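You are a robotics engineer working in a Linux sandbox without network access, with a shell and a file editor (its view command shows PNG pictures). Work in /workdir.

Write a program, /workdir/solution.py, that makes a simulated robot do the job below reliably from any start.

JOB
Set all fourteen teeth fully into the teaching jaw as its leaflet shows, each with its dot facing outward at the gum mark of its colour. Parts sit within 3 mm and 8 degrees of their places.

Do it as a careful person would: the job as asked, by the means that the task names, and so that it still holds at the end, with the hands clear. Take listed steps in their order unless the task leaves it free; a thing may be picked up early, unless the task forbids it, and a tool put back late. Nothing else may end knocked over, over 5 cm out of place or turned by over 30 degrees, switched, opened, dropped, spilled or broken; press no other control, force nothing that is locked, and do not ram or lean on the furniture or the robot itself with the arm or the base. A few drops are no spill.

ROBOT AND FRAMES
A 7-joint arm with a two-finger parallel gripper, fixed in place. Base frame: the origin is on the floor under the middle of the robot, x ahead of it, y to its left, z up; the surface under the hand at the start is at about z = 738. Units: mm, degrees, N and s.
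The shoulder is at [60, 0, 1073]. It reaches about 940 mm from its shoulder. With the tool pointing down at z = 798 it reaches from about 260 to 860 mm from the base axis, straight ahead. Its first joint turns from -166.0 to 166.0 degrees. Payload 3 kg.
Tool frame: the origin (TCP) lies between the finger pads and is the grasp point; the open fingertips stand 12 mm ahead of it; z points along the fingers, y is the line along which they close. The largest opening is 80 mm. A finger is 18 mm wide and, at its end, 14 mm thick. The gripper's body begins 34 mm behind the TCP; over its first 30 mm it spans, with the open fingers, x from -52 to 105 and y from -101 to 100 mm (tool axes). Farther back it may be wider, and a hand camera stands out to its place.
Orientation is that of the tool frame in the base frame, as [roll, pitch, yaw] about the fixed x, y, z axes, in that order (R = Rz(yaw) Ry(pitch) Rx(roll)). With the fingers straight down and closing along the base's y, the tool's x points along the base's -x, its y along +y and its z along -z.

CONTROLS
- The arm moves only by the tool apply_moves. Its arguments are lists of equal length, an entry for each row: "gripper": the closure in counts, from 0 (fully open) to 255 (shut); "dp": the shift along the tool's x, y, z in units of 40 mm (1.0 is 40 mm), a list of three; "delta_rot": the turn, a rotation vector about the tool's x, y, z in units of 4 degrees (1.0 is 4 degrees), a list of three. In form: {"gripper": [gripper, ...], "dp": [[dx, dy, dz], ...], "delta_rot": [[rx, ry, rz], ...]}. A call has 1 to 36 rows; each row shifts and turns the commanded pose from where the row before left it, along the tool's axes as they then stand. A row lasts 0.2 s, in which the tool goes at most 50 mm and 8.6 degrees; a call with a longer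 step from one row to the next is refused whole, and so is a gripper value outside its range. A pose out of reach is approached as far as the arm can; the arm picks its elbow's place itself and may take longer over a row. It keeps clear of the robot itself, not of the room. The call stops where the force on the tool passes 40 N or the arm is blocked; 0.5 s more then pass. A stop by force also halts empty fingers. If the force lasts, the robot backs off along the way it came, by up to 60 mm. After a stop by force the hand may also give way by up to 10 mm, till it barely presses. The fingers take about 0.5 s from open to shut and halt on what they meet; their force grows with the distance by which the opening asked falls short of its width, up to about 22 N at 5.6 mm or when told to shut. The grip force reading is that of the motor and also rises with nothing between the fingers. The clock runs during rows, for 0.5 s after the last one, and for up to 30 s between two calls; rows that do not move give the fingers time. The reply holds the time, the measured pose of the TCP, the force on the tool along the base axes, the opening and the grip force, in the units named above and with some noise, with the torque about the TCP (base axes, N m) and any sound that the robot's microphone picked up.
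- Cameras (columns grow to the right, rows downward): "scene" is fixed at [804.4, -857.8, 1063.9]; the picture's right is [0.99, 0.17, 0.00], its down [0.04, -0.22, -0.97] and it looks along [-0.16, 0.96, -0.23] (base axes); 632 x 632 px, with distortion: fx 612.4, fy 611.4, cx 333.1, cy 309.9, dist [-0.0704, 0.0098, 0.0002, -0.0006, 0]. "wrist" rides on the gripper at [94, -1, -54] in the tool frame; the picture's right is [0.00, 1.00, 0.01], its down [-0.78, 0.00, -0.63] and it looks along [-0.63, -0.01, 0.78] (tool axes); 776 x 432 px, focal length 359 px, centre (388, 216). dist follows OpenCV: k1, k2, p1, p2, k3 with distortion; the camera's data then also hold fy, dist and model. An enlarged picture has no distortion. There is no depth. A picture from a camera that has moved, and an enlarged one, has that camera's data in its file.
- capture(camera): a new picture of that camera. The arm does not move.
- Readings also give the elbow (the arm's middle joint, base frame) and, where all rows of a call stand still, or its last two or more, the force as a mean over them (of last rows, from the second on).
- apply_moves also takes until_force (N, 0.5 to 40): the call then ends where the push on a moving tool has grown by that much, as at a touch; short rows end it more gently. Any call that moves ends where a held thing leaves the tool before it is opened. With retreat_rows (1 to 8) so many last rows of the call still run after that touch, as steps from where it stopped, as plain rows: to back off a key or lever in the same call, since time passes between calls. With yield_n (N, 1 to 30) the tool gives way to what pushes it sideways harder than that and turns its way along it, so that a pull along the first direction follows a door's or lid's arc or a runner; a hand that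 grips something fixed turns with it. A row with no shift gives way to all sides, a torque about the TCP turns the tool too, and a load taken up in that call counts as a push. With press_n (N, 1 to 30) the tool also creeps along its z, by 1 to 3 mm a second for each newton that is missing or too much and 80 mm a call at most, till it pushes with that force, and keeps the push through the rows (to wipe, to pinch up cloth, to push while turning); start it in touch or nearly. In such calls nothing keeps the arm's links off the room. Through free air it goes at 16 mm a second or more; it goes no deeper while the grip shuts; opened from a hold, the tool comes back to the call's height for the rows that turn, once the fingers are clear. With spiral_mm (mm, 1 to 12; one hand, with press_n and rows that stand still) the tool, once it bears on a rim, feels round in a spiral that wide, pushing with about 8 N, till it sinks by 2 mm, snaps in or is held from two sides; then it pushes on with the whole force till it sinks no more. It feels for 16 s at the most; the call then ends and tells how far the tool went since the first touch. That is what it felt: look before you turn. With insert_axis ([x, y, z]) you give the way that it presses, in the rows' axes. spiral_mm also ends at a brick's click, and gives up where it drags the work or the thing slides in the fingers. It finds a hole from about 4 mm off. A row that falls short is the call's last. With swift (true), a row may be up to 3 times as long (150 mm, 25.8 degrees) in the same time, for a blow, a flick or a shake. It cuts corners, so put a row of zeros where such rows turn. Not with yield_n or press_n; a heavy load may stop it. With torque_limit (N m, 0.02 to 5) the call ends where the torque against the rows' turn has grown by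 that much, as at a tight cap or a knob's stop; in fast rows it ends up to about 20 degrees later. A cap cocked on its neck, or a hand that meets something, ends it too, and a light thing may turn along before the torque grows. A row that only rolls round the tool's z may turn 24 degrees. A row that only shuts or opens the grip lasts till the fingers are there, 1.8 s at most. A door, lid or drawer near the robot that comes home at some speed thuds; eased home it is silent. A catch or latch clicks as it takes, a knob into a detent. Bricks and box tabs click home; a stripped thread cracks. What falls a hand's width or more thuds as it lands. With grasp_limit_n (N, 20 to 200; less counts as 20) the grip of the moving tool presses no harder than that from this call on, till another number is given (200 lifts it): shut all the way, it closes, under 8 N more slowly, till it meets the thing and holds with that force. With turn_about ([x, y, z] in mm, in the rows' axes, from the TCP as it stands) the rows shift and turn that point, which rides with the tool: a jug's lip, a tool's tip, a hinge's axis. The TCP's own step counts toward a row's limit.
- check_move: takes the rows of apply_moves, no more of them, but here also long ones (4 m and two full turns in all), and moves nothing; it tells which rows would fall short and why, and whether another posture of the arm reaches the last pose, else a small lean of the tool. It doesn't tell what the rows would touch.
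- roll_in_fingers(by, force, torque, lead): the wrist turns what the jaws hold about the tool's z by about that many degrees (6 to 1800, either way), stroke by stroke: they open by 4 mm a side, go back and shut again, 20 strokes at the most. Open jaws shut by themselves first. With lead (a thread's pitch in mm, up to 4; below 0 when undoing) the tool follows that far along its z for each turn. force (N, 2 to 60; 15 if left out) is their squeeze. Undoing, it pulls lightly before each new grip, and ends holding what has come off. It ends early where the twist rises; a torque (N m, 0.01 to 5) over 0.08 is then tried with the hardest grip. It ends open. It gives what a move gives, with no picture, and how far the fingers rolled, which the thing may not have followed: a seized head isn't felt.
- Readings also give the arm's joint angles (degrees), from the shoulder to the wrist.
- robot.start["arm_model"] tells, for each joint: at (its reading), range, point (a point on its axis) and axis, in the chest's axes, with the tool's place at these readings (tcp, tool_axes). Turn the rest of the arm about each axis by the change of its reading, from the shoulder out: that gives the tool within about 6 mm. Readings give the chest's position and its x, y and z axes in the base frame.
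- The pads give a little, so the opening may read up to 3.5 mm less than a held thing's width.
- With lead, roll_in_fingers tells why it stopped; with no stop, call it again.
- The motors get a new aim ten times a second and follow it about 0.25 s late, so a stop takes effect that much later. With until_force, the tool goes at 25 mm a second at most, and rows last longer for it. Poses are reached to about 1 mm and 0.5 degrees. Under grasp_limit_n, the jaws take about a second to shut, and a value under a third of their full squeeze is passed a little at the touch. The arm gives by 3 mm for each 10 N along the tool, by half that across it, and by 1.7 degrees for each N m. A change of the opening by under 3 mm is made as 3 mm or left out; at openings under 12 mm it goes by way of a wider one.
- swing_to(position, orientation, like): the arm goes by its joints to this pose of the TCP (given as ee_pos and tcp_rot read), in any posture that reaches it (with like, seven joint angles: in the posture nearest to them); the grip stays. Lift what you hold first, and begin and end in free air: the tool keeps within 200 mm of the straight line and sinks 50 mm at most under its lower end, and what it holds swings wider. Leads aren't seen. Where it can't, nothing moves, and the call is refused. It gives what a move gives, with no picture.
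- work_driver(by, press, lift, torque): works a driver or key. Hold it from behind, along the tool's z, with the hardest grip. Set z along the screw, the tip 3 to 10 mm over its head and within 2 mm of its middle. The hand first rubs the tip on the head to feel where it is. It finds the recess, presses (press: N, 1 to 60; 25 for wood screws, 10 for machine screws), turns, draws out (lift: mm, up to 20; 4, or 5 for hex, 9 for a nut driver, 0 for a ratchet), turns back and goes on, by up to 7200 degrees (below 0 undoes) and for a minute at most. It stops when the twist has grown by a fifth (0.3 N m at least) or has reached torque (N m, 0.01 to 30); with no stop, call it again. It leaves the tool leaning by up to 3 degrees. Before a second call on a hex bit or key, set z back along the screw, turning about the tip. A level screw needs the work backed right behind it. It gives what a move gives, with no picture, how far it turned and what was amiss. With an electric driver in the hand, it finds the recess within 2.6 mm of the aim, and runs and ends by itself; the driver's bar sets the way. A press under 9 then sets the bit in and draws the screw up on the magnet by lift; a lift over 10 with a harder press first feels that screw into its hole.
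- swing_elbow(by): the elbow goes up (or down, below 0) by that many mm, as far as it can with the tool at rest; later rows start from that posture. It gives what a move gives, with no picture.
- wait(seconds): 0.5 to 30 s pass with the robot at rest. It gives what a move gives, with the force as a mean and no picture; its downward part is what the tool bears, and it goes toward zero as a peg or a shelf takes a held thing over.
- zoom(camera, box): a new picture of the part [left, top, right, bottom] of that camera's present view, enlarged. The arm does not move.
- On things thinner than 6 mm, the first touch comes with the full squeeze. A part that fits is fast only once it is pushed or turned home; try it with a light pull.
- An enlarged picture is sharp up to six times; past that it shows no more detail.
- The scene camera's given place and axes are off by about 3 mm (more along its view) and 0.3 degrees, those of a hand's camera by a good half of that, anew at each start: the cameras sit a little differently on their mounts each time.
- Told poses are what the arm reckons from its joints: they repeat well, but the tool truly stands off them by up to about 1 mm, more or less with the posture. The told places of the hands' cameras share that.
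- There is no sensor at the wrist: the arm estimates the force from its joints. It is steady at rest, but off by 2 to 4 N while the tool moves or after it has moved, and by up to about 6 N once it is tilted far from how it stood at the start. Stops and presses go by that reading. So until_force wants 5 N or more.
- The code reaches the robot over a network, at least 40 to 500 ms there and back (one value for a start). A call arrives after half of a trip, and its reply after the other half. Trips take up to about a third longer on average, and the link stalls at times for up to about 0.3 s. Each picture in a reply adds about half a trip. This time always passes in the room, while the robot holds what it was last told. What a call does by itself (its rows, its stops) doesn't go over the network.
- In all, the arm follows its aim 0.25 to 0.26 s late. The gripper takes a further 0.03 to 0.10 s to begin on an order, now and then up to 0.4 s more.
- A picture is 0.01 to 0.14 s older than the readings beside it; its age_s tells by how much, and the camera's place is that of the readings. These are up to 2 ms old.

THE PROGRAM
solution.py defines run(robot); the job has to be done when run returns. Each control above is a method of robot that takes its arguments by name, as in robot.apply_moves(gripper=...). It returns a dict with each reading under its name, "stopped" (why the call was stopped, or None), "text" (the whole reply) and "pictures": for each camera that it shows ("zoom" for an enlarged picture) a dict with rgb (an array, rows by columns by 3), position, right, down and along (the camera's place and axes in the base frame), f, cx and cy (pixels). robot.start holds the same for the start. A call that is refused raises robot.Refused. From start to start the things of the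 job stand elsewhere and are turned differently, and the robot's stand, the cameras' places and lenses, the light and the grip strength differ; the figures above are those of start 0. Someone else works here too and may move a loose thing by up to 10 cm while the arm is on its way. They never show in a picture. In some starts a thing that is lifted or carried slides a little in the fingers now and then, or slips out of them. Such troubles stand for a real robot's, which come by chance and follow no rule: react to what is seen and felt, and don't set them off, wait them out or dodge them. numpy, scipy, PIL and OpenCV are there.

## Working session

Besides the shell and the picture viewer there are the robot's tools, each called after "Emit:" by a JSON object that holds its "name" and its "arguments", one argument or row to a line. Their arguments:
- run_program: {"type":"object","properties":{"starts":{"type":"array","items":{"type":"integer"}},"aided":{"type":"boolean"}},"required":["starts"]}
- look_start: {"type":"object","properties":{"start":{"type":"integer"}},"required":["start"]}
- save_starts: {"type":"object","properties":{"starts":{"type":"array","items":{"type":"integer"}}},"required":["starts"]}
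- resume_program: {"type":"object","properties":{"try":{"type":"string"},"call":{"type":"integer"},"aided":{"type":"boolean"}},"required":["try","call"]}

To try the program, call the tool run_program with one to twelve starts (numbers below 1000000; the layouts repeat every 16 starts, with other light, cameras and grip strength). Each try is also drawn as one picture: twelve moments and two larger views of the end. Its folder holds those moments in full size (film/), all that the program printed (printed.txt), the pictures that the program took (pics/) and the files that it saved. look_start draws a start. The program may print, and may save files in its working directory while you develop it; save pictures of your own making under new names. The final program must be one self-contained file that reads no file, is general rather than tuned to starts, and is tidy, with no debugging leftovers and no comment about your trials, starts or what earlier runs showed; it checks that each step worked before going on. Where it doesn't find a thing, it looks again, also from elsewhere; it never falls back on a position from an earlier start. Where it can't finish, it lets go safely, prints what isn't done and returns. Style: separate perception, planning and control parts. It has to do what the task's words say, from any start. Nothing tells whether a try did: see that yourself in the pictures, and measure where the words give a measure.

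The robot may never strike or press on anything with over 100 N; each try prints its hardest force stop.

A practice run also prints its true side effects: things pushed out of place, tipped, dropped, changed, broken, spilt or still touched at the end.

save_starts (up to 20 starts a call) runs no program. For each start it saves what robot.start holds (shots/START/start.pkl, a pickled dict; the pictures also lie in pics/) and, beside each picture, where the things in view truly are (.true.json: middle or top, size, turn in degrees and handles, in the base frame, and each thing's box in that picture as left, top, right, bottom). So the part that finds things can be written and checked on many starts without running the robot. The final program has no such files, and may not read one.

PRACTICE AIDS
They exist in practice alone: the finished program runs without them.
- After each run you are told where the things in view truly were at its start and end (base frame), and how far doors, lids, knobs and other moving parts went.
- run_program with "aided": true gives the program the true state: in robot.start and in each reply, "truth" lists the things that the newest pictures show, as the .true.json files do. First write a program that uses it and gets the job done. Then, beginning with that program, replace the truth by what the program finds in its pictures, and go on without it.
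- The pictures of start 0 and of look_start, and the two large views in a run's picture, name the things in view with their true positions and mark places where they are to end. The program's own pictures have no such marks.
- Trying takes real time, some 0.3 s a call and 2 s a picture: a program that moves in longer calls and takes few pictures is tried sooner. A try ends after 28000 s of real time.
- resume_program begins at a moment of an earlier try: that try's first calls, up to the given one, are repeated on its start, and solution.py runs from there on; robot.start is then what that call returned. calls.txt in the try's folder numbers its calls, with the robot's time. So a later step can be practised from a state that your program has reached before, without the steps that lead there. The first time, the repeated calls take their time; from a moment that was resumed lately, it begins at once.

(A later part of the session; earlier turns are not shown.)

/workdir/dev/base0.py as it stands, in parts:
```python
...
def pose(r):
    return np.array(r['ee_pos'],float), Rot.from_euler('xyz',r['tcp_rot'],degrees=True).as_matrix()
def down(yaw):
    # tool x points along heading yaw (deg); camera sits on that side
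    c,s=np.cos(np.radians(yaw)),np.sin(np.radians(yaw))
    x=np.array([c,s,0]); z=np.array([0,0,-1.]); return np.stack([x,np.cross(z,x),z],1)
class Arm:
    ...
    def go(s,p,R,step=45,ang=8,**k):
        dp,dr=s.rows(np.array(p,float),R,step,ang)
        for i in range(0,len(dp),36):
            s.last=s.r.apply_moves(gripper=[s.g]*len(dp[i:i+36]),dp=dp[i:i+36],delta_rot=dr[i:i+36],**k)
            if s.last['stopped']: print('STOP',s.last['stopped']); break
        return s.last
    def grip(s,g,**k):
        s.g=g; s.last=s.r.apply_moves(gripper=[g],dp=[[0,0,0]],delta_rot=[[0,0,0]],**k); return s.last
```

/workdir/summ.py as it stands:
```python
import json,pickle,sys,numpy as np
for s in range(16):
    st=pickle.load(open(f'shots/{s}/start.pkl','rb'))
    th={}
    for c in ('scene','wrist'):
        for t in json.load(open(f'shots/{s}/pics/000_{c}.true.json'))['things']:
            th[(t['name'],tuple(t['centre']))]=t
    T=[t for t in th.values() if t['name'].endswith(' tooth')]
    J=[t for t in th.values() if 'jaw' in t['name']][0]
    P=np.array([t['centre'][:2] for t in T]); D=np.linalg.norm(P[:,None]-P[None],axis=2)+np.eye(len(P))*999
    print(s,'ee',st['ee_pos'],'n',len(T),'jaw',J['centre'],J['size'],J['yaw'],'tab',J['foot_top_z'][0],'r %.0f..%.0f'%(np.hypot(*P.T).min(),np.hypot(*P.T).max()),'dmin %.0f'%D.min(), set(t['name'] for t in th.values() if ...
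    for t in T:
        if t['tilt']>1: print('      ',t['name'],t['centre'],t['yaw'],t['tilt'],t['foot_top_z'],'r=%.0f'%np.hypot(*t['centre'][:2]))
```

Emit:
{"name": "run_program", "arguments": {
  "starts": [0],
  "aided": true
}}

```text
start 0: the program ran to its end; ended at 9 s after 11 calls; force stops 0; side effects: none; picture: runs/002_start0/film.png
truly, at the start (base frame, mm): teaching jaw middle [522.0, 150.0, 754.0], turned -134.0 degrees; small incisor tooth middle [289.0, 320.0, 745.0], turned -79.0 degrees; small incisor tooth middle [749.0, 81.0, 761.0], turned -168.0 degrees; large incisor tooth middle [861.0, -25.0, 761.0], turned -11.0 degrees; large incisor tooth middle [259.0, 347.0, 746.0], turned -18.0 degrees; canine tooth middle [391.0, 194.0, 763.0], turned 26.0 degrees; canine tooth middle [651.0, -149.0, 763.0], turned 73.0 degrees; small premolar tooth middle [647.0, 40.0, 760.0], turned -51.0 degrees; small premolar tooth middle [541.0, 323.0, 760.0], turned 29.0 degrees; large premolar tooth middle [296.0, 454.0, 759.0], turned 43.0 degrees; large premolar tooth middle [592.0, -37.0, 759.0], turned 49.0 degrees; large molar tooth middle [295.0, 289.0, 759.0], turned 156.0 degrees; large molar tooth middle [754.0, -275.0, 759.0], turned -87.0 degrees; small molar tooth middle [795.0, -212.0, 758.0], turned -96.0 degrees; small molar tooth middle [425.0, 448.0, 758.0], turned 105.0 degrees; tooth rack middle [403.0, 349.0, 747.0], turned -41.0 degrees
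truly, at the end (base frame, mm): teaching jaw middle [522.0, 150.0, 754.0], turned -134.0 degrees; small incisor tooth middle [289.0, 320.0, 745.0], turned -79.0 degrees; small incisor tooth middle [749.0, 81.0, 761.0], turned -168.0 degrees; large incisor tooth middle [861.0, -25.0, 761.0], turned -11.0 degrees; large incisor tooth middle [259.0, 347.0, 746.0], turned -18.0 degrees; canine tooth middle [391.0, 194.0, 763.0], turned 26.0 degrees; canine tooth middle [651.0, -149.0, 763.0], turned 73.0 degrees; small premolar tooth middle [647.0, 40.0, 760.0], turned -51.0 degrees; small premolar tooth middle [541.0, 323.0, 760.0], turned 29.0 degrees; large premolar tooth middle [296.0, 454.0, 759.0], turned 43.0 degrees; large premolar tooth middle [592.0, -37.0, 759.0], turned 49.0 degrees; large molar tooth middle [295.0, 289.0, 759.0], turned 156.0 degrees; large molar tooth middle [754.0, -275.0, 759.0], turned -87.0 degrees; small molar tooth middle [795.0, -212.0, 758.0], turned -96.0 degrees; small molar tooth middle [425.0, 448.0, 758.0], turned 105.0 degrees; tooth rack middle [754.0, -59.0, 747.0], turned -47.0 degrees
 2 (row 2: the arm is stretched; short by 59.0 mm and 0.0 degrees; no clear posture reaches the last pose from here)', 'truth': [{'name': 'teaching jaw', 'centre': [522.0, 150.0, 754.0], 'size': [220.0, 198.0, 32.0], 'yaw': -134.0, 'tilt': 0, 'foot_top_z': [738.0, 770.0]}, {'name': 'small incisor tooth', 'centre': [289.0, 320.0, 745.0], 'size': [15.0, 16.0, 45.0], 'yaw': -79.0, 'tilt': 86, 'foot_top_z': [735.0, 755.0]}, {'name': 'small incisor tooth', 'centre': [749.0, 81.0, 761.0], 'size': [15.0, 16.0, 45.0], 'yaw': -168.0, 'tilt': 0, 'foot_top_z': [738.0, 783.0]}, {'name': 'large incisor tooth', 'centre': [861.0, -25.0, 761.0], 'size': [17.0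, 17.0, 46.0], 'yaw': -11.0, 'tilt': 0, 'foot_top_z': [738.0, 784.0]}, {'name': 'large incisor tooth', 'centre': [259.0, 347.0, 746.0], 'size': [17.0, 17.0, 46.0], 'yaw': -18.0, 'tilt': 86, 'foot_top_z': [736.0, 756.0]}, {'name': 'canine tooth', 'centre': [391.0, 194.0, 763.0], 'size': [19.0, 21.0, 49.0], 'yaw': 26.0, 'tilt': 0, 'foot_top_z': [738.0, 788.0]}, {'name': 'canine tooth', 'centre': [651.0, -149.0, 763.0], 'size': [19.0, 21.0, 49.0], 'yaw': 73.0, 'tilt': 0, 'foot_top_z': [738.0, 788.0]}, {'name': 'small premolar tooth', 'centre': [647.0, 40.0, 760.0], 'size': [19.0, 21.0, 43.0], 'yaw': -51.0, 'tilt': 0, 'foot_top_z': [738.0, 782.0]}, {'name': 'small premolar tooth', 'centre': [541.0, 323.0, 760.0], 'size': [19.0, 21.0, 43.0], 'yaw': 29.0, 'tilt': 0, 'foot_top_z': [738.0, 782.0]}, {'name': 'large premolar tooth', 'centre': [296.0, 454.0, 759.0], 'size': [21.0, 24.0, 42.0], 'yaw': 43.0, 'tilt': 0, 'foot_top_z': [738.0, 780.0]}, {'name': 'large premolar tooth', 'centre': [592.0, -37.0, 759.0], 'size': [21.0, 24.0, 42.0], 'yaw': 49.0, 'tilt': 0, 'foot_top_z': [738.0, 780.0]}, {'name': 'large molar tooth', 'centre': [295.0, 289.0, 759.0], 'size': [32.0, 29.0, 40.0], 'yaw': 156.0, 'tilt': 0, 'foot_top_z': [739.0, 779.0]}, {'name': 'large molar tooth', 'centre': [754.0, -275.0, 759.0], 'size': [32.0, 29.0, 40.0], 'yaw': -87.0, 'tilt': 0, 'foot_top_z': [739.0, 779.0]}, {'name': 'small molar tooth', 'centre': [795.0, -212.0, 758.0], 'size': [29.0, 28.0, 39.0], 'yaw': -96.0, 'tilt': 0, 'foot_top_z': [739.0, 778.0]}, {'name': 'small molar tooth', 'centre': [425.0, 448.0, 758.0], 'size': [29.0, 28.0, 39.0], 'yaw': 105.0, 'tilt': 0, 'foot_top_z': [739.0, 778.0]}, {'name': 'tooth rack', 'centre': [754.0, -59.0, 747.0], 'size': [201.0, 116.0, 17.0], 'yaw': -47.0, 'tilt': 0,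 'foot_top_z': [739.0, 755.0]}], 'pictures': {}}
```

```bash
cd /workdir && ls -R runs/002_start0 | head -60; cut -c1-600 runs/002_start0/printed.txt | grep -v "^chest\|^elbow\|ft_torq\|finger_" | tail -n +2; cat runs/002_start0/calls.txt | cut -c1-200
```

```text
runs/002_start0:
calls.txt
film
film.png
pics
printed.txt
solution.py

runs/002_start0/film:
00_0s.png
01_0s.png
02_0s.png
03_6s.png
04_6s.png
05_6s.png
06_6s.png
07_6s.png
08_6s.png
09_9s.png
10_9s.png
11_9s.png

runs/002_start0/pics:
000_scene.json
000_scene.png
000_wrist.json
000_wrist.png
001_zoom.json
001_zoom.png
004_wrist.json
004_wrist.png
005_zoom.json
005_zoom.png
008_wrist.json
008_wrist.png
010_wrist.json
010_wrist.png
011_zoom.json
011_zoom.png
2.45 times; it has an f, cx and cy of its own dict_keys(['stopped', 'text', '2.45 times; it has an f, cx and cy of its own', 'truth', 'pictures']) {'position': array([ 804.4, -857.8, 1063.9]), 'right': array([0.986 , 0.1666, 0.    ]), 'down': array([ 0.0378, -0.2239, -0.9739]), 'along': array([-0.1623,  0.9603, -0.2271]), 'f': 1498.4, 'cx': -115.0, 'cy': 325.9, 'age_s': 0.124, 'rgb': (632, 632, 3)} 0.9672956466674805
clock: 1.5
ee_pos: [391.7, 298.8, 1050.0]
tcp_rot: [179.8, 0.0, 180.0]
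wrist_force: [0.2, 0.1, -0.7]
joint angles: [44.9, -16.0, -2.8, 139.5, -0.8, 56.4, 42.6]
joints allow a turn about the tool's z of: [80.0, -290.0]
clock: 3.4
ee_pos: [560.5, 190.6, 950.6]
tcp_rot: [179.9, -0.1, -134.9]
wrist_force: [0.1, -0.4, 1.0]
joint angles: [36.2, 7.5, -15.5, 128.6, 3.0, 44.3, -26.4]
joints allow a turn about the tool's z of: [150.0, -180.0]
taken [{'name': 'teaching jaw', 'centre': [522.0, 150.0, 754.0], 'size': [220.0, 198.0, 32.0], 'yaw': -134.0, 'tilt': 0, 'foot_top_z': [738.0, 770.0]}, {'name': 'small incisor tooth', 'centre': [289.0, 320.0, 745.0], 'size': [15.0, 16.0, 45.0], 'yaw': -79.0, 'tilt': 86, 'foot_top_z': [735.0, 755.0]}, {'name': 'small incisor tooth', 'centre': [749.0, 81.0, 761.0], 'size': [15.0, 16.0, 45.0], 'yaw': -168.0, 'tilt': 0, 'foot_top_z': [738.0, 783.0]}, {'name': 'large incisor tooth', 'centre': [861.0, -25.0, 761.0], 'size': [17.0, 17.0, 46.0], 'yaw': -11.0, 'tilt': 0, 'foot_top_z': [738.0, 784.0]}, 
1.44 times; it has an f, cx and cy of its own {'position': array([ 495.8,  122.7, 1005. ]), 'right': array([-0.7041,  0.7101, -0.0058]), 'down': array([0.5489, 0.5493, 0.6301]), 'along': array([ 0.4506,  0.4404, -0.7766]), 'f': 517.1, 'cx': 388.0, 'cy': 311.0, 'age_s': 0.134, 'rgb': (432, 776, 3)} 3.7954936027526855
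STOP stopped in row 4: the arm was blocked (hand on something outside); the commanded pose is now the measured one
clock: 5.8
ee_pos: [591.0, 220.0, 902.0]
tcp_rot: [-179.5, -30.2, -135.5]
wrist_force: [1.4, -1.3, -0.5]
joint angles: [39.7, 34.0, -16.6, 95.1, -1.7, 80.3, -20.4]
joints allow a turn about the tool's z of: [170.0, -200.0]
the wrist leant on something, up to 12 N
stops so far: 1
stopped in row 4: the arm was blocked (hand on something outside); the commanded pose is now the measured one
clock: 8.0
ee_pos: [719.9, 30.4, 949.5]
tcp_rot: [179.9, 0.2, -134.8]
wrist_force: [0.7, -1.1, 0.5]
joint angles: [17.7, 27.6, -17.2, 99.9, 10.0, 53.9, -48.8]
joints allow a turn about the tool's z of: [190.0, -170.0]
the wrist leant on something, up to 4 N
stops so far: 1
{'stopped': None, 'text': 'would fall short: row 2 (row 2: the arm is stretched; short by 59.0 mm and 0.0 degrees; no clear posture reaches the last pose from here)', 'would fall short': 'row 2 (row 2: the arm is stretched; short by 59.0 mm and 0.0 degrees; no clear posture reaches the last pose from here)', 'truth': [{'name': 'teaching jaw', 'centre': [522.0, 150.0, 754.0], 'size': [220.0, 198.0, 32.0], 'yaw': -134.0, 'tilt': 0, 'foot_top_z': [738.0, 770.0]}, {'name': 'small incisor tooth', 'centre': [289.0, 320.0, 745.0], 'size': [15.0, 16.0, 45.0], 'yaw': -79.0, 'tilt': 86, 'foot_top_z': [7
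1 0.1 s zoom
2 1.5 s apply_moves
3 3.4 s apply_moves
4 3.5 s capture
5 3.8 s zoom
6 5.8 s apply_moves
7 6.0 s capture
8 8.0 s apply_moves
9 8.2 s capture
10 8.4 s zoom
11 8.7 s check_move
```

View /workdir/runs/002_start0/pics/001_zoom.png

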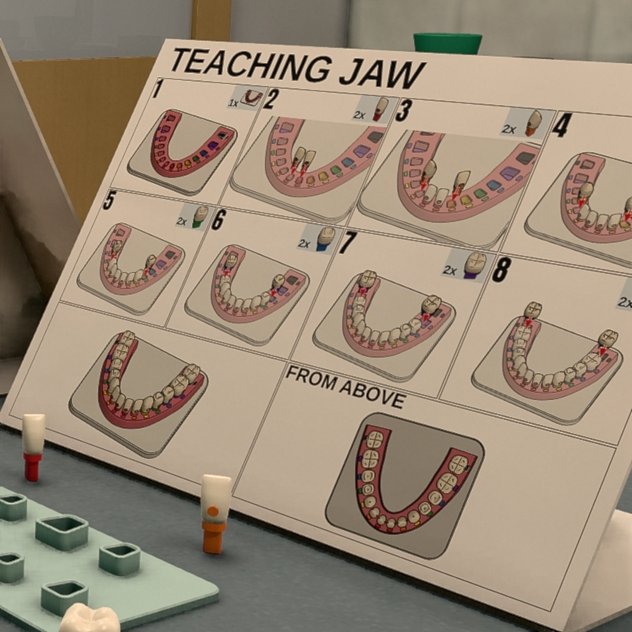

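View /workdir/runs/002_start0/pics/005_zoom.png

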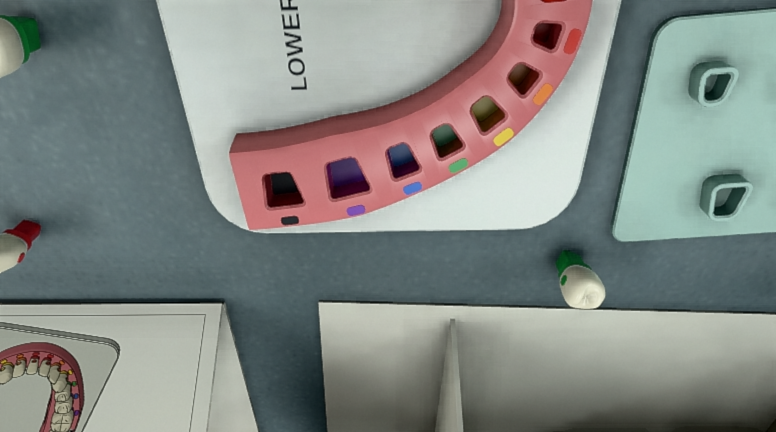

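View /workdir/runs/002_start0/film.png

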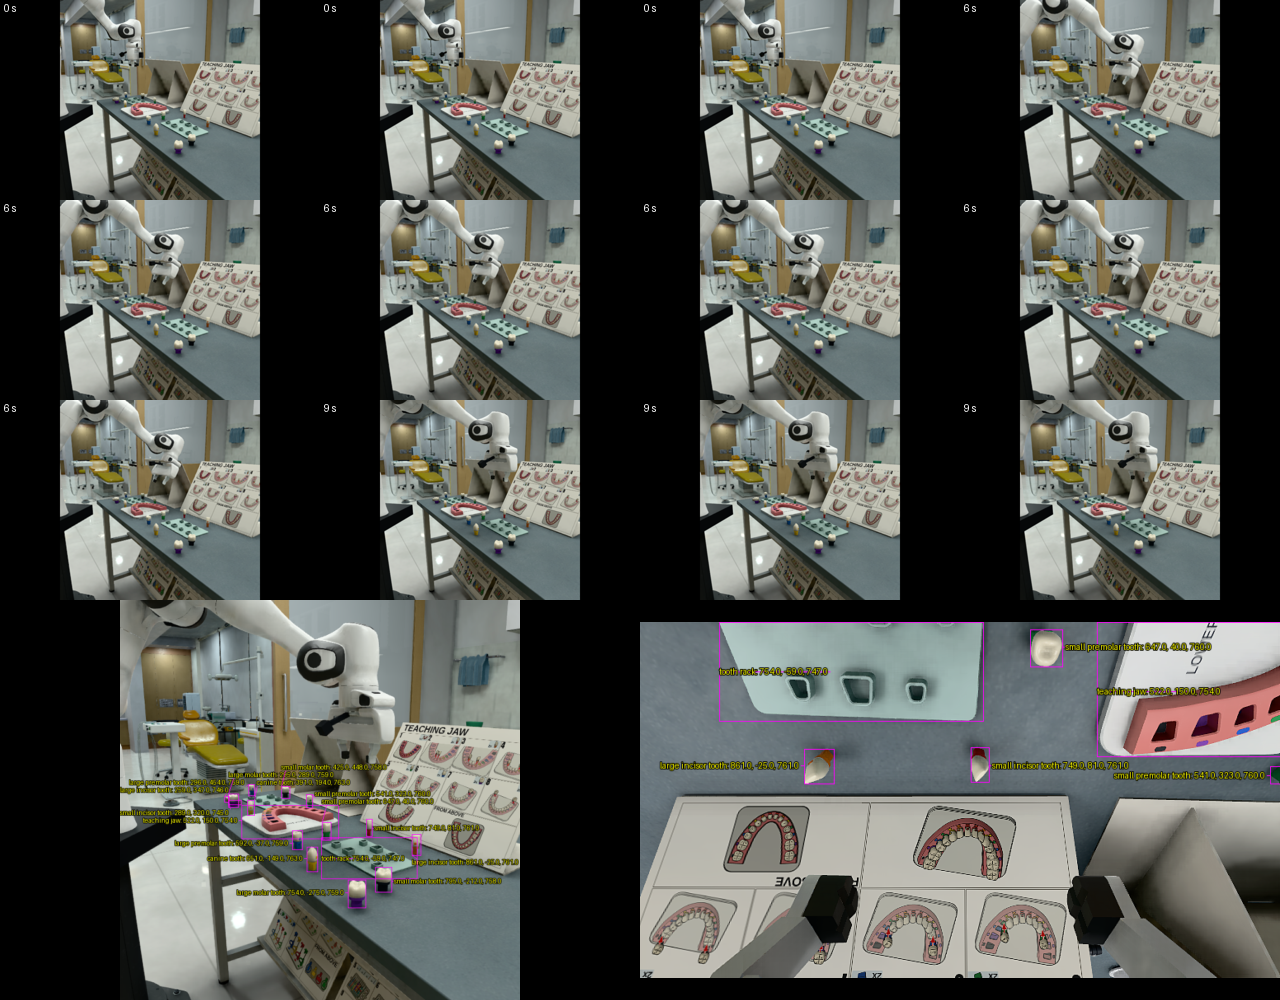

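```bash
cd /workdir && cat >> dev/base0.py <<'E'
def heading_of(r):
    p,R=pose(r); h=np.degrees(np.arctan2(R[1,0],R[0,0])); q=r['joint angles']
    az=np.degrees(np.arctan2(p[1],p[0]-60)); est=az+180-q[6]
    return h+360*np.round((est-h)/360)
def goto(a,p,h):
    p=np.array(p,float); az=np.degrees(np.arctan2(p[1],p[0]-60)); h=az+45+(h-az-45)%360
    h0=heading_of(a.last); p0,_=pose(a.last); n=max(1,int(np.ceil(abs(h-h0)/120)))
    for i in range(1,n+1): r=a.go(p0+(p-p0)*i/n,down(h0+(h-h0)*i/n))
    return r
def wrist_cam(robot,r):
    c=robot.start['pictures']['wrist']; p0,R0=pose(robot.start); p,R=pose(r); M=R@R0.T
    return dict(position=p+M@(c['position']-p0),right=M@c['right'],down=M@c['down'],along=M@c['along'],f=c['f'],cx=c['cx'],cy=c['cy'])
def zoom_at(robot,r,cam,X,half):
    c=wrist_cam(robot,r) if cam=='wrist' else robot.start['pictures']['scene']
    d=np.array(X,float)-c['position']; z=d@c['along']; x=d@c['right']/z; y=d@c['down']/z
    if 'dist' in c:
        k=1+c['dist'][0]*(x*x+y*y); x*=k; y*=k
    u=c['cx']+c['f']*x; v=c['cy']+c['f']*y; h=half*c['f']/z; w=h*(776/432 if cam=='wrist' else 1)
    o=robot.zoom(camera=cam,box=[u-w,v-h,u+w,v+h]); return o
E
cat dev/base0.py > solution.py; cat >> solution.py <<'E'
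def run(robot):
    a=Arm(robot); log=[]
    T=robot.start['truth']
    goto(a,[450,100,1050],180)
    def still(): a.last=robot.wait(seconds=0.5); return a.last
    for h in (110,200,290):
        goto(a,[640,-420,1000],h); r=still()
        for X,half in (([640,-420,1080],150),([640,-420,1020],60)):
            try:
                o=zoom_at(robot,r,'scene',X,half); log.append(('hand',r,o['pictures']['zoom']))
            except robot.Refused as e: print(e)
    goto(a,[640,-420,1000],200)
    for g in (100,200,255,0):
        a.grip(g); r=still(); print(g,r['finger_gap'],r['finger_force'])
        o=zoom_at(robot,r,'scene',[640,-420,1020],60); log.append(('hand',r,o['pictures']['zoom']))
        o=robot.capture(camera='wrist'); log.append(('fingers',r,o['pictures']['wrist']))
    for t in T:
        c=np.array(t['centre'])
        if t['name'].endswith(' tooth') and c[1]<50 and c[0]<850:
            az=np.degrees(np.arctan2(c[1],c[0]-60))
            for i,h in enumerate(np.linspace(66,384,10)):
                goto(a,[c[0],c[1],812 if i%2 else 840],az+h); r=still()
                o=zoom_at(robot,r,'wrist',c,32); log.append((t,r,o['pictures']['zoom']))
                print(t['name'],h,r['ee_pos'],r['tcp_rot'],r['joint angles'],o['text'])
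    pickle.dump(log,open('log.pkl','wb'))
E
```

```text
(no output)
```

Emit:
{"name": "run_program", "arguments": {
  "starts": [0],
  "aided": true
}}

```text
start 0: the program ran to its end; ended at 229 s after 189 calls; force stops 0; side effects: none; picture: runs/003_start0/film.png
truly, at the start (base frame, mm): teaching jaw middle [522.0, 150.0, 754.0], turned -134.0 degrees; small incisor tooth middle [289.0, 320.0, 745.0], turned -79.0 degrees; small incisor tooth middle [749.0, 81.0, 761.0], turned -168.0 degrees; large incisor tooth middle [861.0, -25.0, 761.0], turned -11.0 degrees; large incisor tooth middle [259.0, 347.0, 746.0], turned -18.0 degrees; canine tooth middle [391.0, 194.0, 763.0], turned 26.0 degrees; canine tooth middle [651.0, -149.0, 763.0], turned 73.0 degrees; small premolar tooth middle [647.0, 40.0, 760.0], turned -51.0 degrees; small premolar tooth middle [541.0, 323.0, 760.0], turned 29.0 degrees; large premolar tooth middle [296.0, 454.0, 759.0], turned 43.0 degrees; large premolar tooth middle [592.0, -37.0, 759.0], turned 49.0 degrees; large molar tooth middle [295.0, 289.0, 759.0], turned 156.0 degrees; large molar tooth middle [754.0, -275.0, 759.0], turned -87.0 degrees; small molar tooth middle [795.0, -212.0, 758.0], turned -96.0 degrees; small molar tooth middle [425.0, 448.0, 758.0], turned 105.0 degrees; tooth rack middle [403.0, 349.0, 747.0], turned -41.0 degrees
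truly, at the end (base frame, mm): teaching jaw middle [522.0, 150.0, 754.0], turned -134.0 degrees; small incisor tooth middle [289.0, 320.0, 745.0], turned -79.0 degrees; small incisor tooth middle [749.0, 81.0, 761.0], turned -168.0 degrees; large incisor tooth middle [861.0, -25.0, 761.0], turned -11.0 degrees; large incisor tooth middle [259.0, 347.0, 746.0], turned -18.0 degrees; canine tooth middle [391.0, 194.0, 763.0], turned 26.0 degrees; canine tooth middle [651.0, -149.0, 763.0], turned 73.0 degrees; small premolar tooth middle [647.0, 40.0, 760.0], turned -51.0 degrees; small premolar tooth middle [541.0, 323.0, 760.0], turned 29.0 degrees; large premolar tooth middle [296.0, 454.0, 759.0], turned 43.0 degrees; large premolar tooth middle [592.0, -37.0, 759.0], turned 49.0 degrees; large molar tooth middle [295.0, 289.0, 759.0], turned 156.0 degrees; large molar tooth middle [754.0, -275.0, 759.0], turned -87.0 degrees; small molar tooth middle [795.0, -212.0, 758.0], turned -96.0 degrees; small molar tooth middle [425.0, 448.0, 758.0], turned 105.0 degrees; tooth rack middle [754.0, -59.0, 747.0], turned -47.0 degrees
s own
large molar tooth 242.66666666666669 [753.6, -275.8, 812.8] [179.9, -0.2, -139.2] [-11.8, 55.5, -13.9, 73.0, 14.2, 53.3, -69.2] 2.70 times; it has an f, cx and cy of its own
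large molar tooth 278.0 [754.7, -274.7, 839.2] [-179.7, 0.1, -103.4] [-15.0, 52.0, -9.3, 74.3, 9.1, 54.1, -102.7] 3.07 times; it has an f, cx and cy of its own
large molar tooth 313.33333333333337 [753.5, -274.2, 812.3] [-179.9, -0.1, -68.3] [-19.9, 54.1, -2.3, 74.0, 2.5, 51.8, -134.5] 2.67 times; it has an f, cx and cy of its own
large molar tooth 348.6666666666667 [753.6, -275.5, 840.0] [179.9, 0.1, -33.0] [-24.8, 51.7, 4.4, 74.1, -4.4, 54.6, -166.5] 3.09 times; it has an f, cx and cy of its own
large molar tooth 384.0 [754.0, -275.6, 811.5] [-179.7, 0.0, 2.3] [-29.5, 55.2, 11.0, 73.1, -11.1, 52.8, -198.7] 2.67 times; it has an f, cx and cy of its own
small molar tooth 66.0 [794.9, -211.9, 840.7] [180.0, 0.2, 50.0] [7.4, 63.7, -39.3, 64.3, 38.8, 64.4, 98.2] 3.11 times; it has an f, cx and cy of its own
small molar tooth 101.33333333333334 [795.1, -211.8, 812.6] [-179.9, 0.2, 85.1] [4.9, 65.0, -34.7, 63.6, 35.7, 61.4, 64.4] 2.70 times; it has an f, cx and cy of its own
small molar tooth 136.66666666666669 [795.3, -212.2, 839.7] [179.7, 0.0, 120.7] [2.2, 60.4, -29.6, 65.2, 29.5, 61.2, 30.7] 3.09 times; it has an f, cx and cy of its own
small molar tooth 172.0 [794.6, -211.6, 812.0] [179.9, -0.2, 156.0] [-0.5, 62.0, -25.0, 64.5, 26.1, 58.9, -3.2] 2.70 times; it has an f, cx and cy of its own
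small molar tooth 207.33333333333334 [795.2, -212.0, 839.7] [-180.0, -0.1, -168.8] [-3.6, 58.0, -19.7, 65.5, 19.2, 59.6, -35.5] 3.10 times; it has an f, cx and cy of its own
small molar tooth 242.66666666666669 [795.5, -212.5, 812.6] [-179.8, 0.0, -133.2] [-7.8, 59.6, -12.9, 65.2, 13.2, 56.4, -68.5] 2.70 times; it has an f, cx and cy of its own
small molar tooth 278.0 [794.4, -211.9, 839.9] [179.9, 0.0, -98.4] [-10.4, 56.3, -8.7, 66.2, 8.5, 58.2, -101.4] 3.10 times; it has an f, cx and cy of its own
small molar tooth 313.33333333333337 [796.1, -212.0, 812.2] [179.8, -0.2, -62.8] [-14.7, 59.0, -2.1, 65.0, 1.8, 56.1, -134.0] 2.71 times; it has an f, cx and cy of its own
small molar tooth 348.6666666666667 [793.9, -212.0, 840.6] [-179.8, -0.2, -27.2] [-19.3, 55.5, 4.8, 67.2, -4.4, 57.2, -167.0] 3.10 times; it has an f, cx and cy of its own
small molar tooth 384.0 [795.0, -212.1, 811.8] [-179.8, 0.2, 7.7] [-23.0, 59.6, 10.8, 64.8, -11.1, 56.9, -199.1] 2.69 times; it has an f, cx and cy of its own
```

Emit:
{"name": "save_starts", "arguments": {
  "starts": [16,26,32,42,31,1010,5003]
}}

```text
shots/16: start.pkl, pics/000_scene.true.json, pics/000_wrist.true.json
shots/26: start.pkl, pics/000_scene.true.json, pics/000_wrist.true.json
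shots/32: start.pkl, pics/000_scene.true.json, pics/000_wrist.true.json
shots/42: start.pkl, pics/000_scene.true.json, pics/000_wrist.true.json
shots/31: start.pkl, pics/000_scene.true.json, pics/000_wrist.true.json
shots/1010: start.pkl, pics/000_scene.true.json, pics/000_wrist.true.json
shots/5003: start.pkl, pics/000_scene.true.json, pics/000_wrist.true.json
```

```bash
cd /workdir; sed -i 's/for s in range(16):/for s in map(int,sys.argv[1:]):/' summ.py && python3 summ.py 16 32 26 42 31 1010 5003; head -5 runs/003_start0/printed.txt | cut -c1-100; grep -i stop runs/003_start0/printed.txt; cat > dev/sheet.py <<'E'
import numpy as np, cv2
def sheet(ims,cols,path,w=None):
    if w: ims=[cv2.resize(i,(w,int(round(i.shape[0]*w/i.shape[1]))),interpolation=cv2.INTER_AREA) for i in ims]
    H=max(i.shape[0] for i in ims); W=max(i.shape[1] for i in ims); rows=-(-len(ims)//cols)
    o=np.zeros((H*rows,W*cols,3),np.uint8)
    for k,i in enumerate(ims):
        if i.ndim==2: i=np.dstack([i]*3)
        o[k//cols*H:k//cols*H+i.shape[0],k%cols*W:k%cols*W+i.shape[1]]=i
    cv2.imwrite(path,o[...,::-1])
E
python3 -c "
import pickle,sys; sys.path.insert(0,'dev')
from sheet import sheet
L=pickle.load(open('runs/003_start0/log.pkl','rb'))
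sheet([p['rgb'] for t,r,p in L if t=='hand'][:8],4,'pics/a.png',420)
T=[(t,r,p) for t,r,p in L if isinstance(t,dict)]
sheet([p['rgb'][:,208:568] for t,r,p in T][::2],5,'pics/b.png',260)
"
```

```text
16 ee [510.1, 29.2, 1014.8] n 14 jaw [522.0, 150.0, 754.0] [220.0, 198.0, 32.0] -134.0 tab 738.0 r 413..861 dmin 32 {'teaching jaw', 'tooth rack'}
       small incisor tooth [289.0, 320.0, 745.0] -79.0 86 [735.0, 755.0] r=431
       large incisor tooth [259.0, 347.0, 746.0] -18.0 86 [736.0, 756.0] r=433
32 ee [550.9, 6.0, 1078.5] n 14 jaw [522.0, 150.0, 754.0] [220.0, 198.0, 32.0] -134.0 tab 738.0 r 413..861 dmin 32 {'teaching jaw', 'tooth rack'}
       small incisor tooth [289.0, 320.0, 745.0] -79.0 86 [735.0, 755.0] r=431
       large incisor tooth [259.0, 347.0, 746.0] -18.0 86 [736.0, 756.0] r=433
26 ee [515.0, 166.4, 1004.4] n 14 jaw [594.0, 179.0, 765.0] [251.0, 225.0, 36.0] -53.0 tab 747.0 r 445..943 dmin 31 {'teaching jaw', 'tooth rack'}
       large incisor tooth [941.0, -65.0, 756.0] -115.0 90 [743.0, 769.0] r=943
       large premolar tooth [626.0, -30.0, 757.0] 152.0 84 [741.0, 774.0] r=627
       small molar tooth [730.0, 108.0, 770.0] -13.0 50 [738.0, 801.0] r=738
42 ee [392.8, 285.0, 996.5] n 14 jaw [594.0, 179.0, 765.0] [251.0, 225.0, 36.0] -53.0 tab 747.0 r 445..943 dmin 31 {'teaching jaw', 'tooth rack'}
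       large incisor tooth [941.0, -65.0, 756.0] -115.0 90 [743.0, 769.0] r=943
       large premolar tooth [626.0, -30.0, 757.0] 152.0 84 [741.0, 774.0] r=627
       small molar tooth [730.0, 108.0, 770.0] -13.0 50 [738.0, 801.0] r=738
31 ee [309.8, 386.4, 1007.1] n 14 jaw [554.0, 229.0, 752.0] [239.0, 215.0, 34.0] -44.0 tab 735.0 r 417..858 dmin 52 {'teaching jaw', 'tooth rack'}
       large premolar tooth [466.0, 331.0, 753.0] 63.0 59 [730.0, 777.0] r=572
1010 ee [308.3, 467.1, 1091.9] n 14 jaw [294.0, 471.0, 763.0] [234.0, 210.0, 34.0] -6.0 tab 746.0 r 384..804 dmin 50 {'teaching jaw', 'tooth rack'}
       large incisor tooth [-39.0, 452.0, 755.0] 7.0 88 [741.0, 769.0] r=454
5003 ee [519.1, 57.8, 1047.5] n 14 jaw [525.0, 171.0, 762.0] [230.0, 207.0, 33.0] -40.0 tab 745.0 r 385..813 dmin 25 {'teaching jaw', 'tooth rack'}
-61.533570860591254 is not a number from 0 to 632
-61.533570860591254 is not a number from 0 to 632
-61.533570860591254 is not a number from 0 to 632
100 49.0 0.0
200 17.1 0.1
```

View /workdir/pics/a.png

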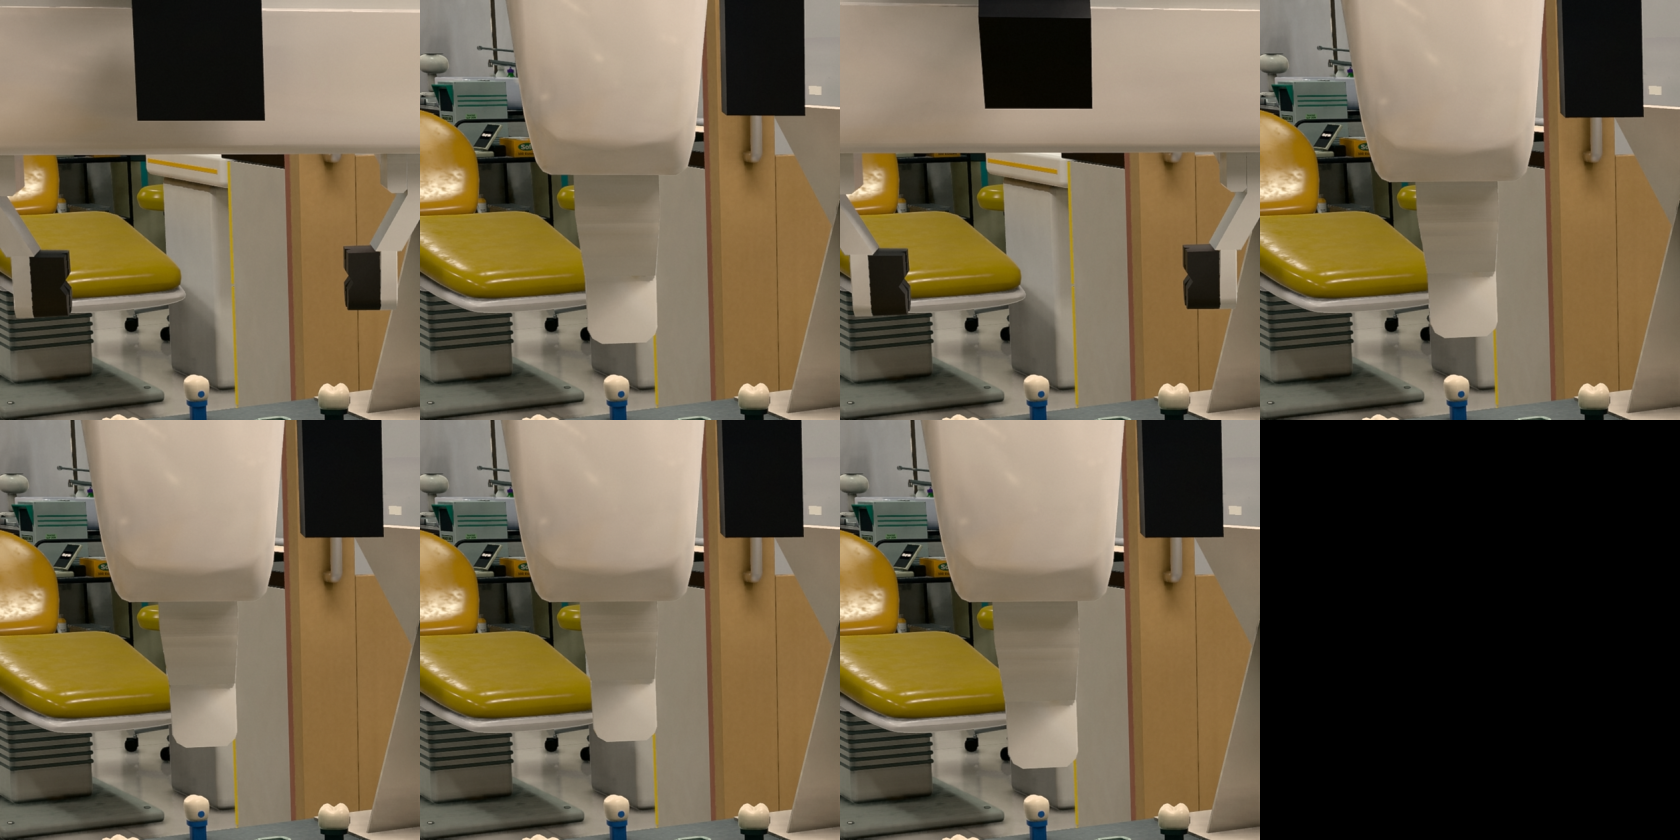

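View /workdir/pics/b.png

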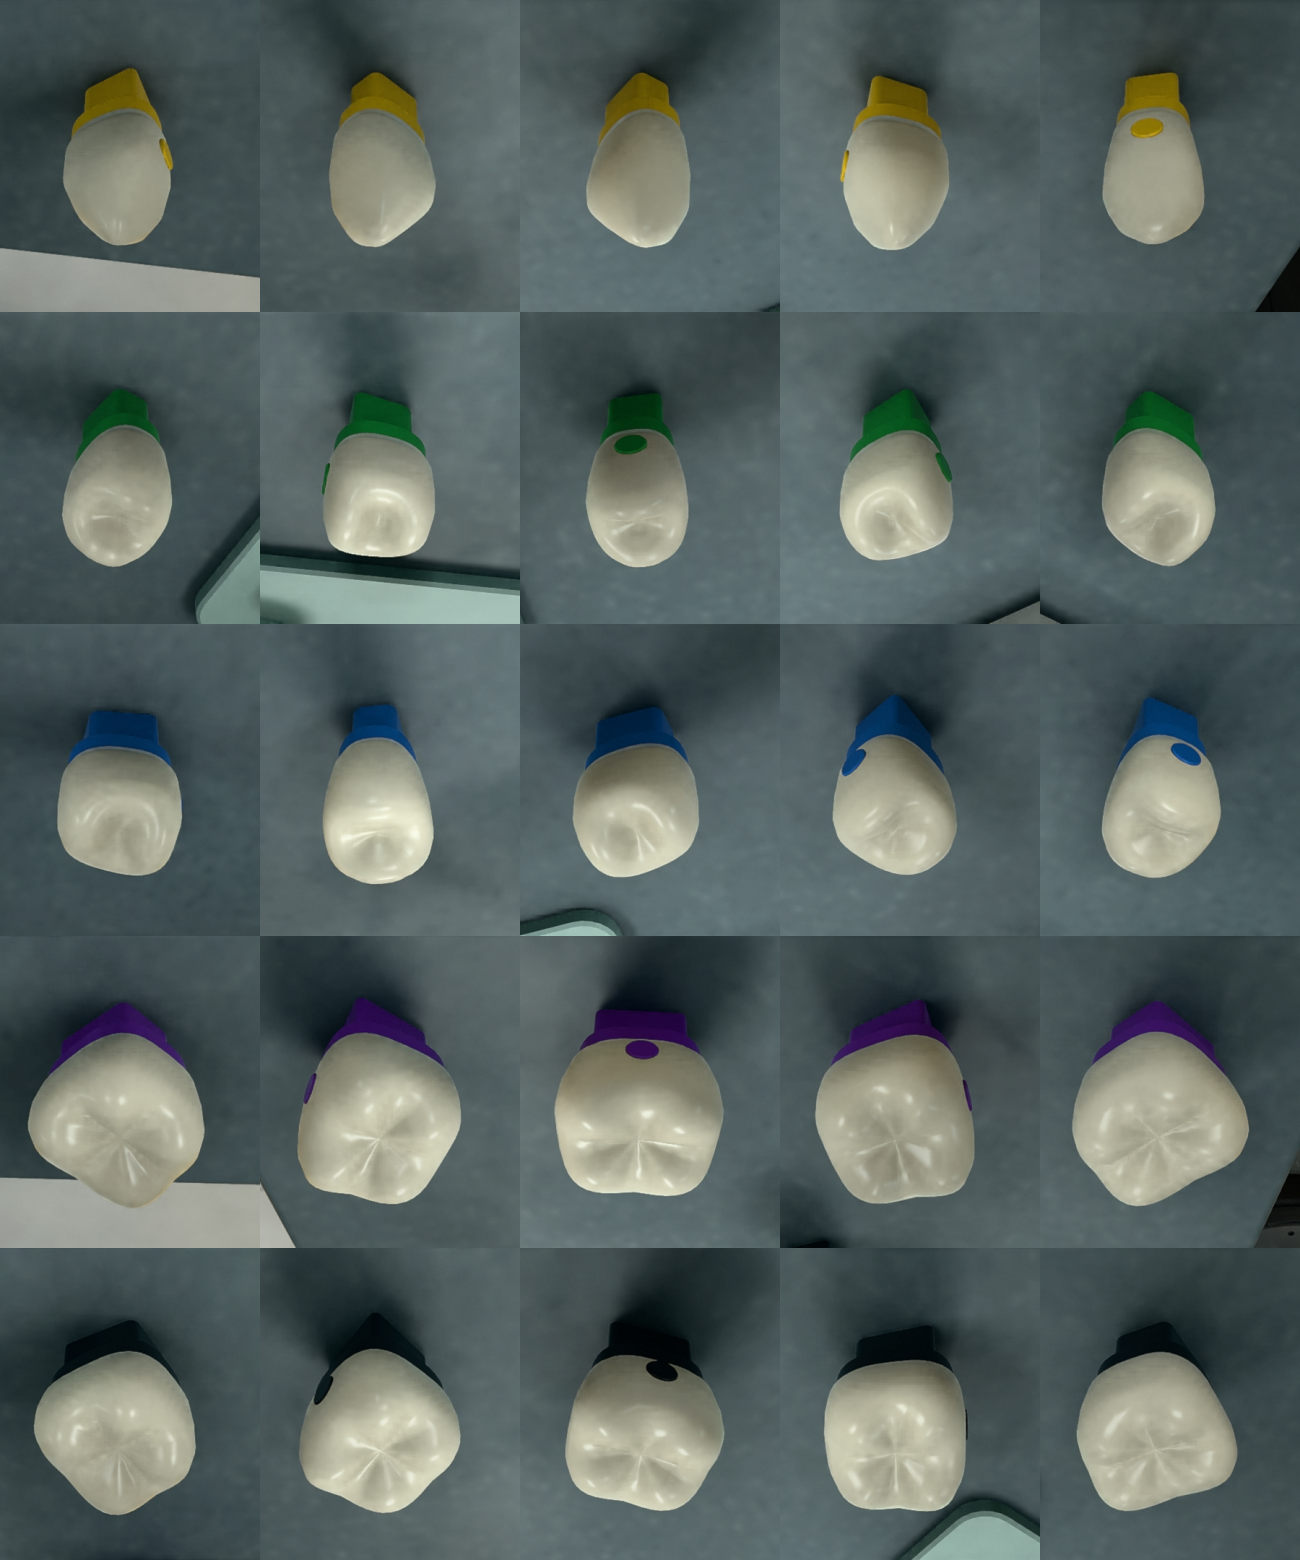

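```bash
cd /workdir && python3 - <<'E'
s=open('dev/base0.py').read()
s=s.replace("    o=robot.zoom(camera=cam,box=[u-w,v-h,u+w,v+h]); return o","    W,H=(776,432) if cam=='wrist' else (632,632)\n    w=min(w,W/2); h=min(h,H/2); u=np.clip(u,w,W-w); v=np.clip(v,h,H-h)\n    o=robot.zoom(camera=cam,box=[float(x) for x in (u-w,v-h,u+w,v+h)]); return o")
open('dev/base0.py','w').write(s)
E
cat dev/base0.py > solution.py; cat >> solution.py <<'E'
def run(robot):
    a=Arm(robot); log=[]
    T=robot.start['truth']
    def still(): a.last=robot.wait(seconds=0.5); return a.last
    def shot(tag,r,cam,X,half):
        o=zoom_at(robot,r,cam,X,half); log.append((tag,r,o['pictures']['zoom'])); return o
    goto(a,[450,100,1050],180)
    for h in (110,200,290):
        goto(a,[640,-50,980],h); r=still()
        shot('hand',r,'scene',[640,-50,1110],170)
    J=[t for t in T if 'jaw' in t['name']][0]; c=np.array(J['centre']); az=np.degrees(np.arctan2(c[1],c[0]-60))
    for i,h in enumerate(np.linspace(66,384,10)):
        d=down(az+h)[:,0]
        goto(a,np.array([c[0],c[1],990])+d*(70 if i%2 else 110),az+h); r=still()
        shot(J,r,'wrist',c,100)
    for t in T:
        c=np.array(t['centre'])
        if 'incisor' in t['name'] and c[0] in (320,603):
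            az=np.degrees(np.arctan2(c[1],c[0]-60))
            goto(a,[c[0],c[1],990],az+66)
            for i,h in enumerate(np.linspace(66,384,12)):
                goto(a,[c[0],c[1],812 if i%2 else 840],az+h); r=still()
                shot(t,r,'wrist',c,32)
            h=t['yaw']
            a.grip(130); goto(a,[c[0],c[1],840],h); goto(a,[c[0],c[1],t['foot_top_z'][0]+30],h); still(); goto(a,[c[0],c[1],t['foot_top_z'][0]+30],h); r=still()
            shot('held',r,'wrist',c,32)
            r=a.grip(255); print(t,r['text'])
            goto(a,[c[0],c[1],840],h); r=still(); o=shot('held',r,'wrist',np.array(r['ee_pos'])-[0,0,8],32)
            print([x for x in o['truth'] if x['name']==t['name']])
            goto(a,[500,0,950],180)
            for hh in (110,155,200):
                goto(a,[740,-280,1075],hh); r=still(); shot('held',r,'scene',np.array(r['ee_pos'])-[0,0,8],32)
            goto(a,[500,0,950],180)
            goto(a,[c[0],c[1],840],h);goto(a,[c[0],c[1],t['foot_top_z'][0]+40],h); still(); goto(a,[c[0],c[1],t['foot_top_z'][0]+30],h); a.grip(130); goto(a,[c[0],c[1],900],h); a.grip(0)
    pickle.dump(log,open('log.pkl','wb'))
E
```

```text
(no output)
```

Emit:
{"name": "run_program", "arguments": {
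  "starts": [1],
  "aided": true
}}

```text
start 1: the program ran to its end; ended at 236 s after 180 calls; force stops 0; side effects: none; picture: runs/005_start1/film.png
truly, at the start (base frame, mm): teaching jaw middle [550.0, 336.0, 754.0], turned -45.0 degrees; small incisor tooth middle [320.0, 380.0, 761.0], turned -20.0 degrees; small incisor tooth middle [877.0, 257.0, 761.0], turned 54.0 degrees; large incisor tooth middle [603.0, 146.0, 762.0], turned -175.0 degrees; large incisor tooth middle [288.0, 432.0, 762.0], turned 92.0 degrees; canine tooth middle [310.0, 546.0, 769.0], turned 100.0 degrees; canine tooth middle [783.0, 247.0, 769.0], turned 67.0 degrees; small premolar tooth middle [705.0, 118.0, 760.0], turned 107.0 degrees; small premolar tooth middle [825.0, 221.0, 766.0], turned -106.0 degrees; large premolar tooth middle [288.0, 687.0, 760.0], turned -108.0 degrees; large premolar tooth middle [427.0, 505.0, 766.0], turned 172.0 degrees; large molar tooth middle [252.0, 649.0, 759.0], turned 111.0 degrees; large molar tooth middle [797.0, 298.0, 759.0], turned 135.0 degrees; small molar tooth middle [699.0, 276.0, 764.0], turned 144.0 degrees; small molar tooth middle [164.0, 512.0, 758.0], turned -142.0 degrees; tooth rack middle [363.0, 537.0, 747.0], turned -23.0 degrees
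truly, at the end (base frame, mm): teaching jaw middle [550.0, 336.0, 754.0], turned -45.0 degrees; small incisor tooth middle [320.0, 380.0, 761.0], turned -20.0 degrees; small incisor tooth middle [877.0, 257.0, 761.0], turned 54.0 degrees; large incisor tooth middle [601.0, 146.0, 762.0], turned -174.0 degrees; large incisor tooth middle [288.0, 432.0, 762.0], turned 92.0 degrees; canine tooth middle [310.0, 546.0, 769.0], turned 100.0 degrees; canine tooth middle [783.0, 247.0, 769.0], turned 67.0 degrees; small premolar tooth middle [705.0, 118.0, 760.0], turned 107.0 degrees; small premolar tooth middle [825.0, 221.0, 766.0], turned -106.0 degrees; large premolar tooth middle [288.0, 687.0, 760.0], turned -108.0 degrees; large premolar tooth middle [427.0, 505.0, 766.0], turned 172.0 degrees; large molar tooth middle [252.0, 649.0, 759.0], turned 111.0 degrees; large molar tooth middle [797.0, 298.0, 759.0], turned 135.0 degrees; small molar tooth middle [699.0, 276.0, 764.0], turned 144.0 degrees; small molar tooth middle [164.0, 512.0, 758.0], turned -142.0 degrees; tooth rack middle [766.0, 200.0, 747.0], turned -33.0 degrees
{'name': 'small incisor tooth', 'centre': [320.0, 380.0, 761.0], 'size': [15.0, 17.0, 46.0], 'yaw': -20.0, 'tilt': 0, 'foot_top_z': [738.0, 784.0]} clock: 112.0
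ee_pos: [320.0, 379.6, 768.2]
tcp_rot: [-180.0, 0.1, -20.2]
wrist_force: [0.0, 0.5, 0.1]
mean force: [0.0, 0.49, 0.08]
ft_torque: [-0.37, 0.08, 0.02]
finger_gap: 15.2
finger_force: 40.4
joint angles: [21.1, 28.0, 27.5, 140.2, -41.2, 19.1, -74.4]
elbow: [245.1, 112.1, 1318.0]
joints allow a turn about the tool's z of: [270.0, -150.0]
chest position: [-0.1, 0.1, 1073.1]
chest axes: [[1.0, 0.0, 0.0], [0.0, 1.0, 0.0], [0.0, 0.0, 1.0]]
[{'name': 'small incisor tooth', 'centre': [320.0, 380.0, 833.0], 'size': [15.0, 17.0, 46.0], 'yaw': -20.0, 'tilt': 0, 'foot_top_z': [810.0, 856.0]}, {'name': 'small incisor tooth', 'centre': [877.0, 257.0, 761.0], 'size': [15.0, 17.0, 46.0], 'yaw': 54.0, 'tilt': 0, 'foot_top_z': [738.0, 784.0]}]
{'name': 'large incisor tooth', 'centre': [603.0, 146.0, 762.0], 'size': [17.0, 18.0, 47.0], 'yaw': -175.0, 'tilt': 0, 'foot_top_z': [738.0, 785.0]} clock: 208.2
ee_pos: [604.0, 145.8, 768.4]
tcp_rot: [-180.0, -0.1, -175.3]
wrist_force: [-0.2, -0.1, 1.7]
mean force: [-0.39, 0.02, 1.32]
ft_torque: [-0.24, 0.01, -0.12]
finger_gap: 16.8
finger_force: 41.3
joint angles: [-7.5, 35.9, 20.4, 121.3, -26.4, 27.1, 28.4]
elbow: [309.0, -3.9, 1284.0]
joints allow a turn about the tool's z of: [150.0, -260.0]
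chest position: [-0.1, 0.1, 1073.1]
chest axes: [[1.0, 0.0, 0.0], [0.0, 1.0, 0.0], [0.0, 0.0, 1.0]]
[{'name': 'large incisor tooth', 'centre': [601.0, 145.0, 833.0], 'size': [17.0, 18.0, 47.0], 'yaw': -174.0, 'tilt': 0, 'foot_top_z': [809.0, 856.0]}, {'name': 'large incisor tooth', 'centre': [288.0, 432.0, 762.0], 'size': [17.0, 18.0, 47.0], 'yaw': 92.0, 'tilt': 0, 'foot_top_z': [738.0, 785.0]}]
```

```bash
cd /workdir && python3 -c "
import pickle,sys; sys.path.insert(0,'dev')
from sheet import sheet
L=pickle.load(open('runs/005_start1/log.pkl','rb'))
sheet([p['rgb'] for t,r,p in L if t=='hand'][:8],3,'pics/a.png',500)
H=[p['rgb'] for t,r,p in L if t=='held']
sheet([h[:,172:604] if h.shape[0]==432 else h for h in H],5,'pics/b.png',320)
sheet([p['rgb'] for t,r,p in L if isinstance(t,dict) and 'jaw' in t['name']][1::3],2,'pics/c.png')
"
```

```text
(no output)
```

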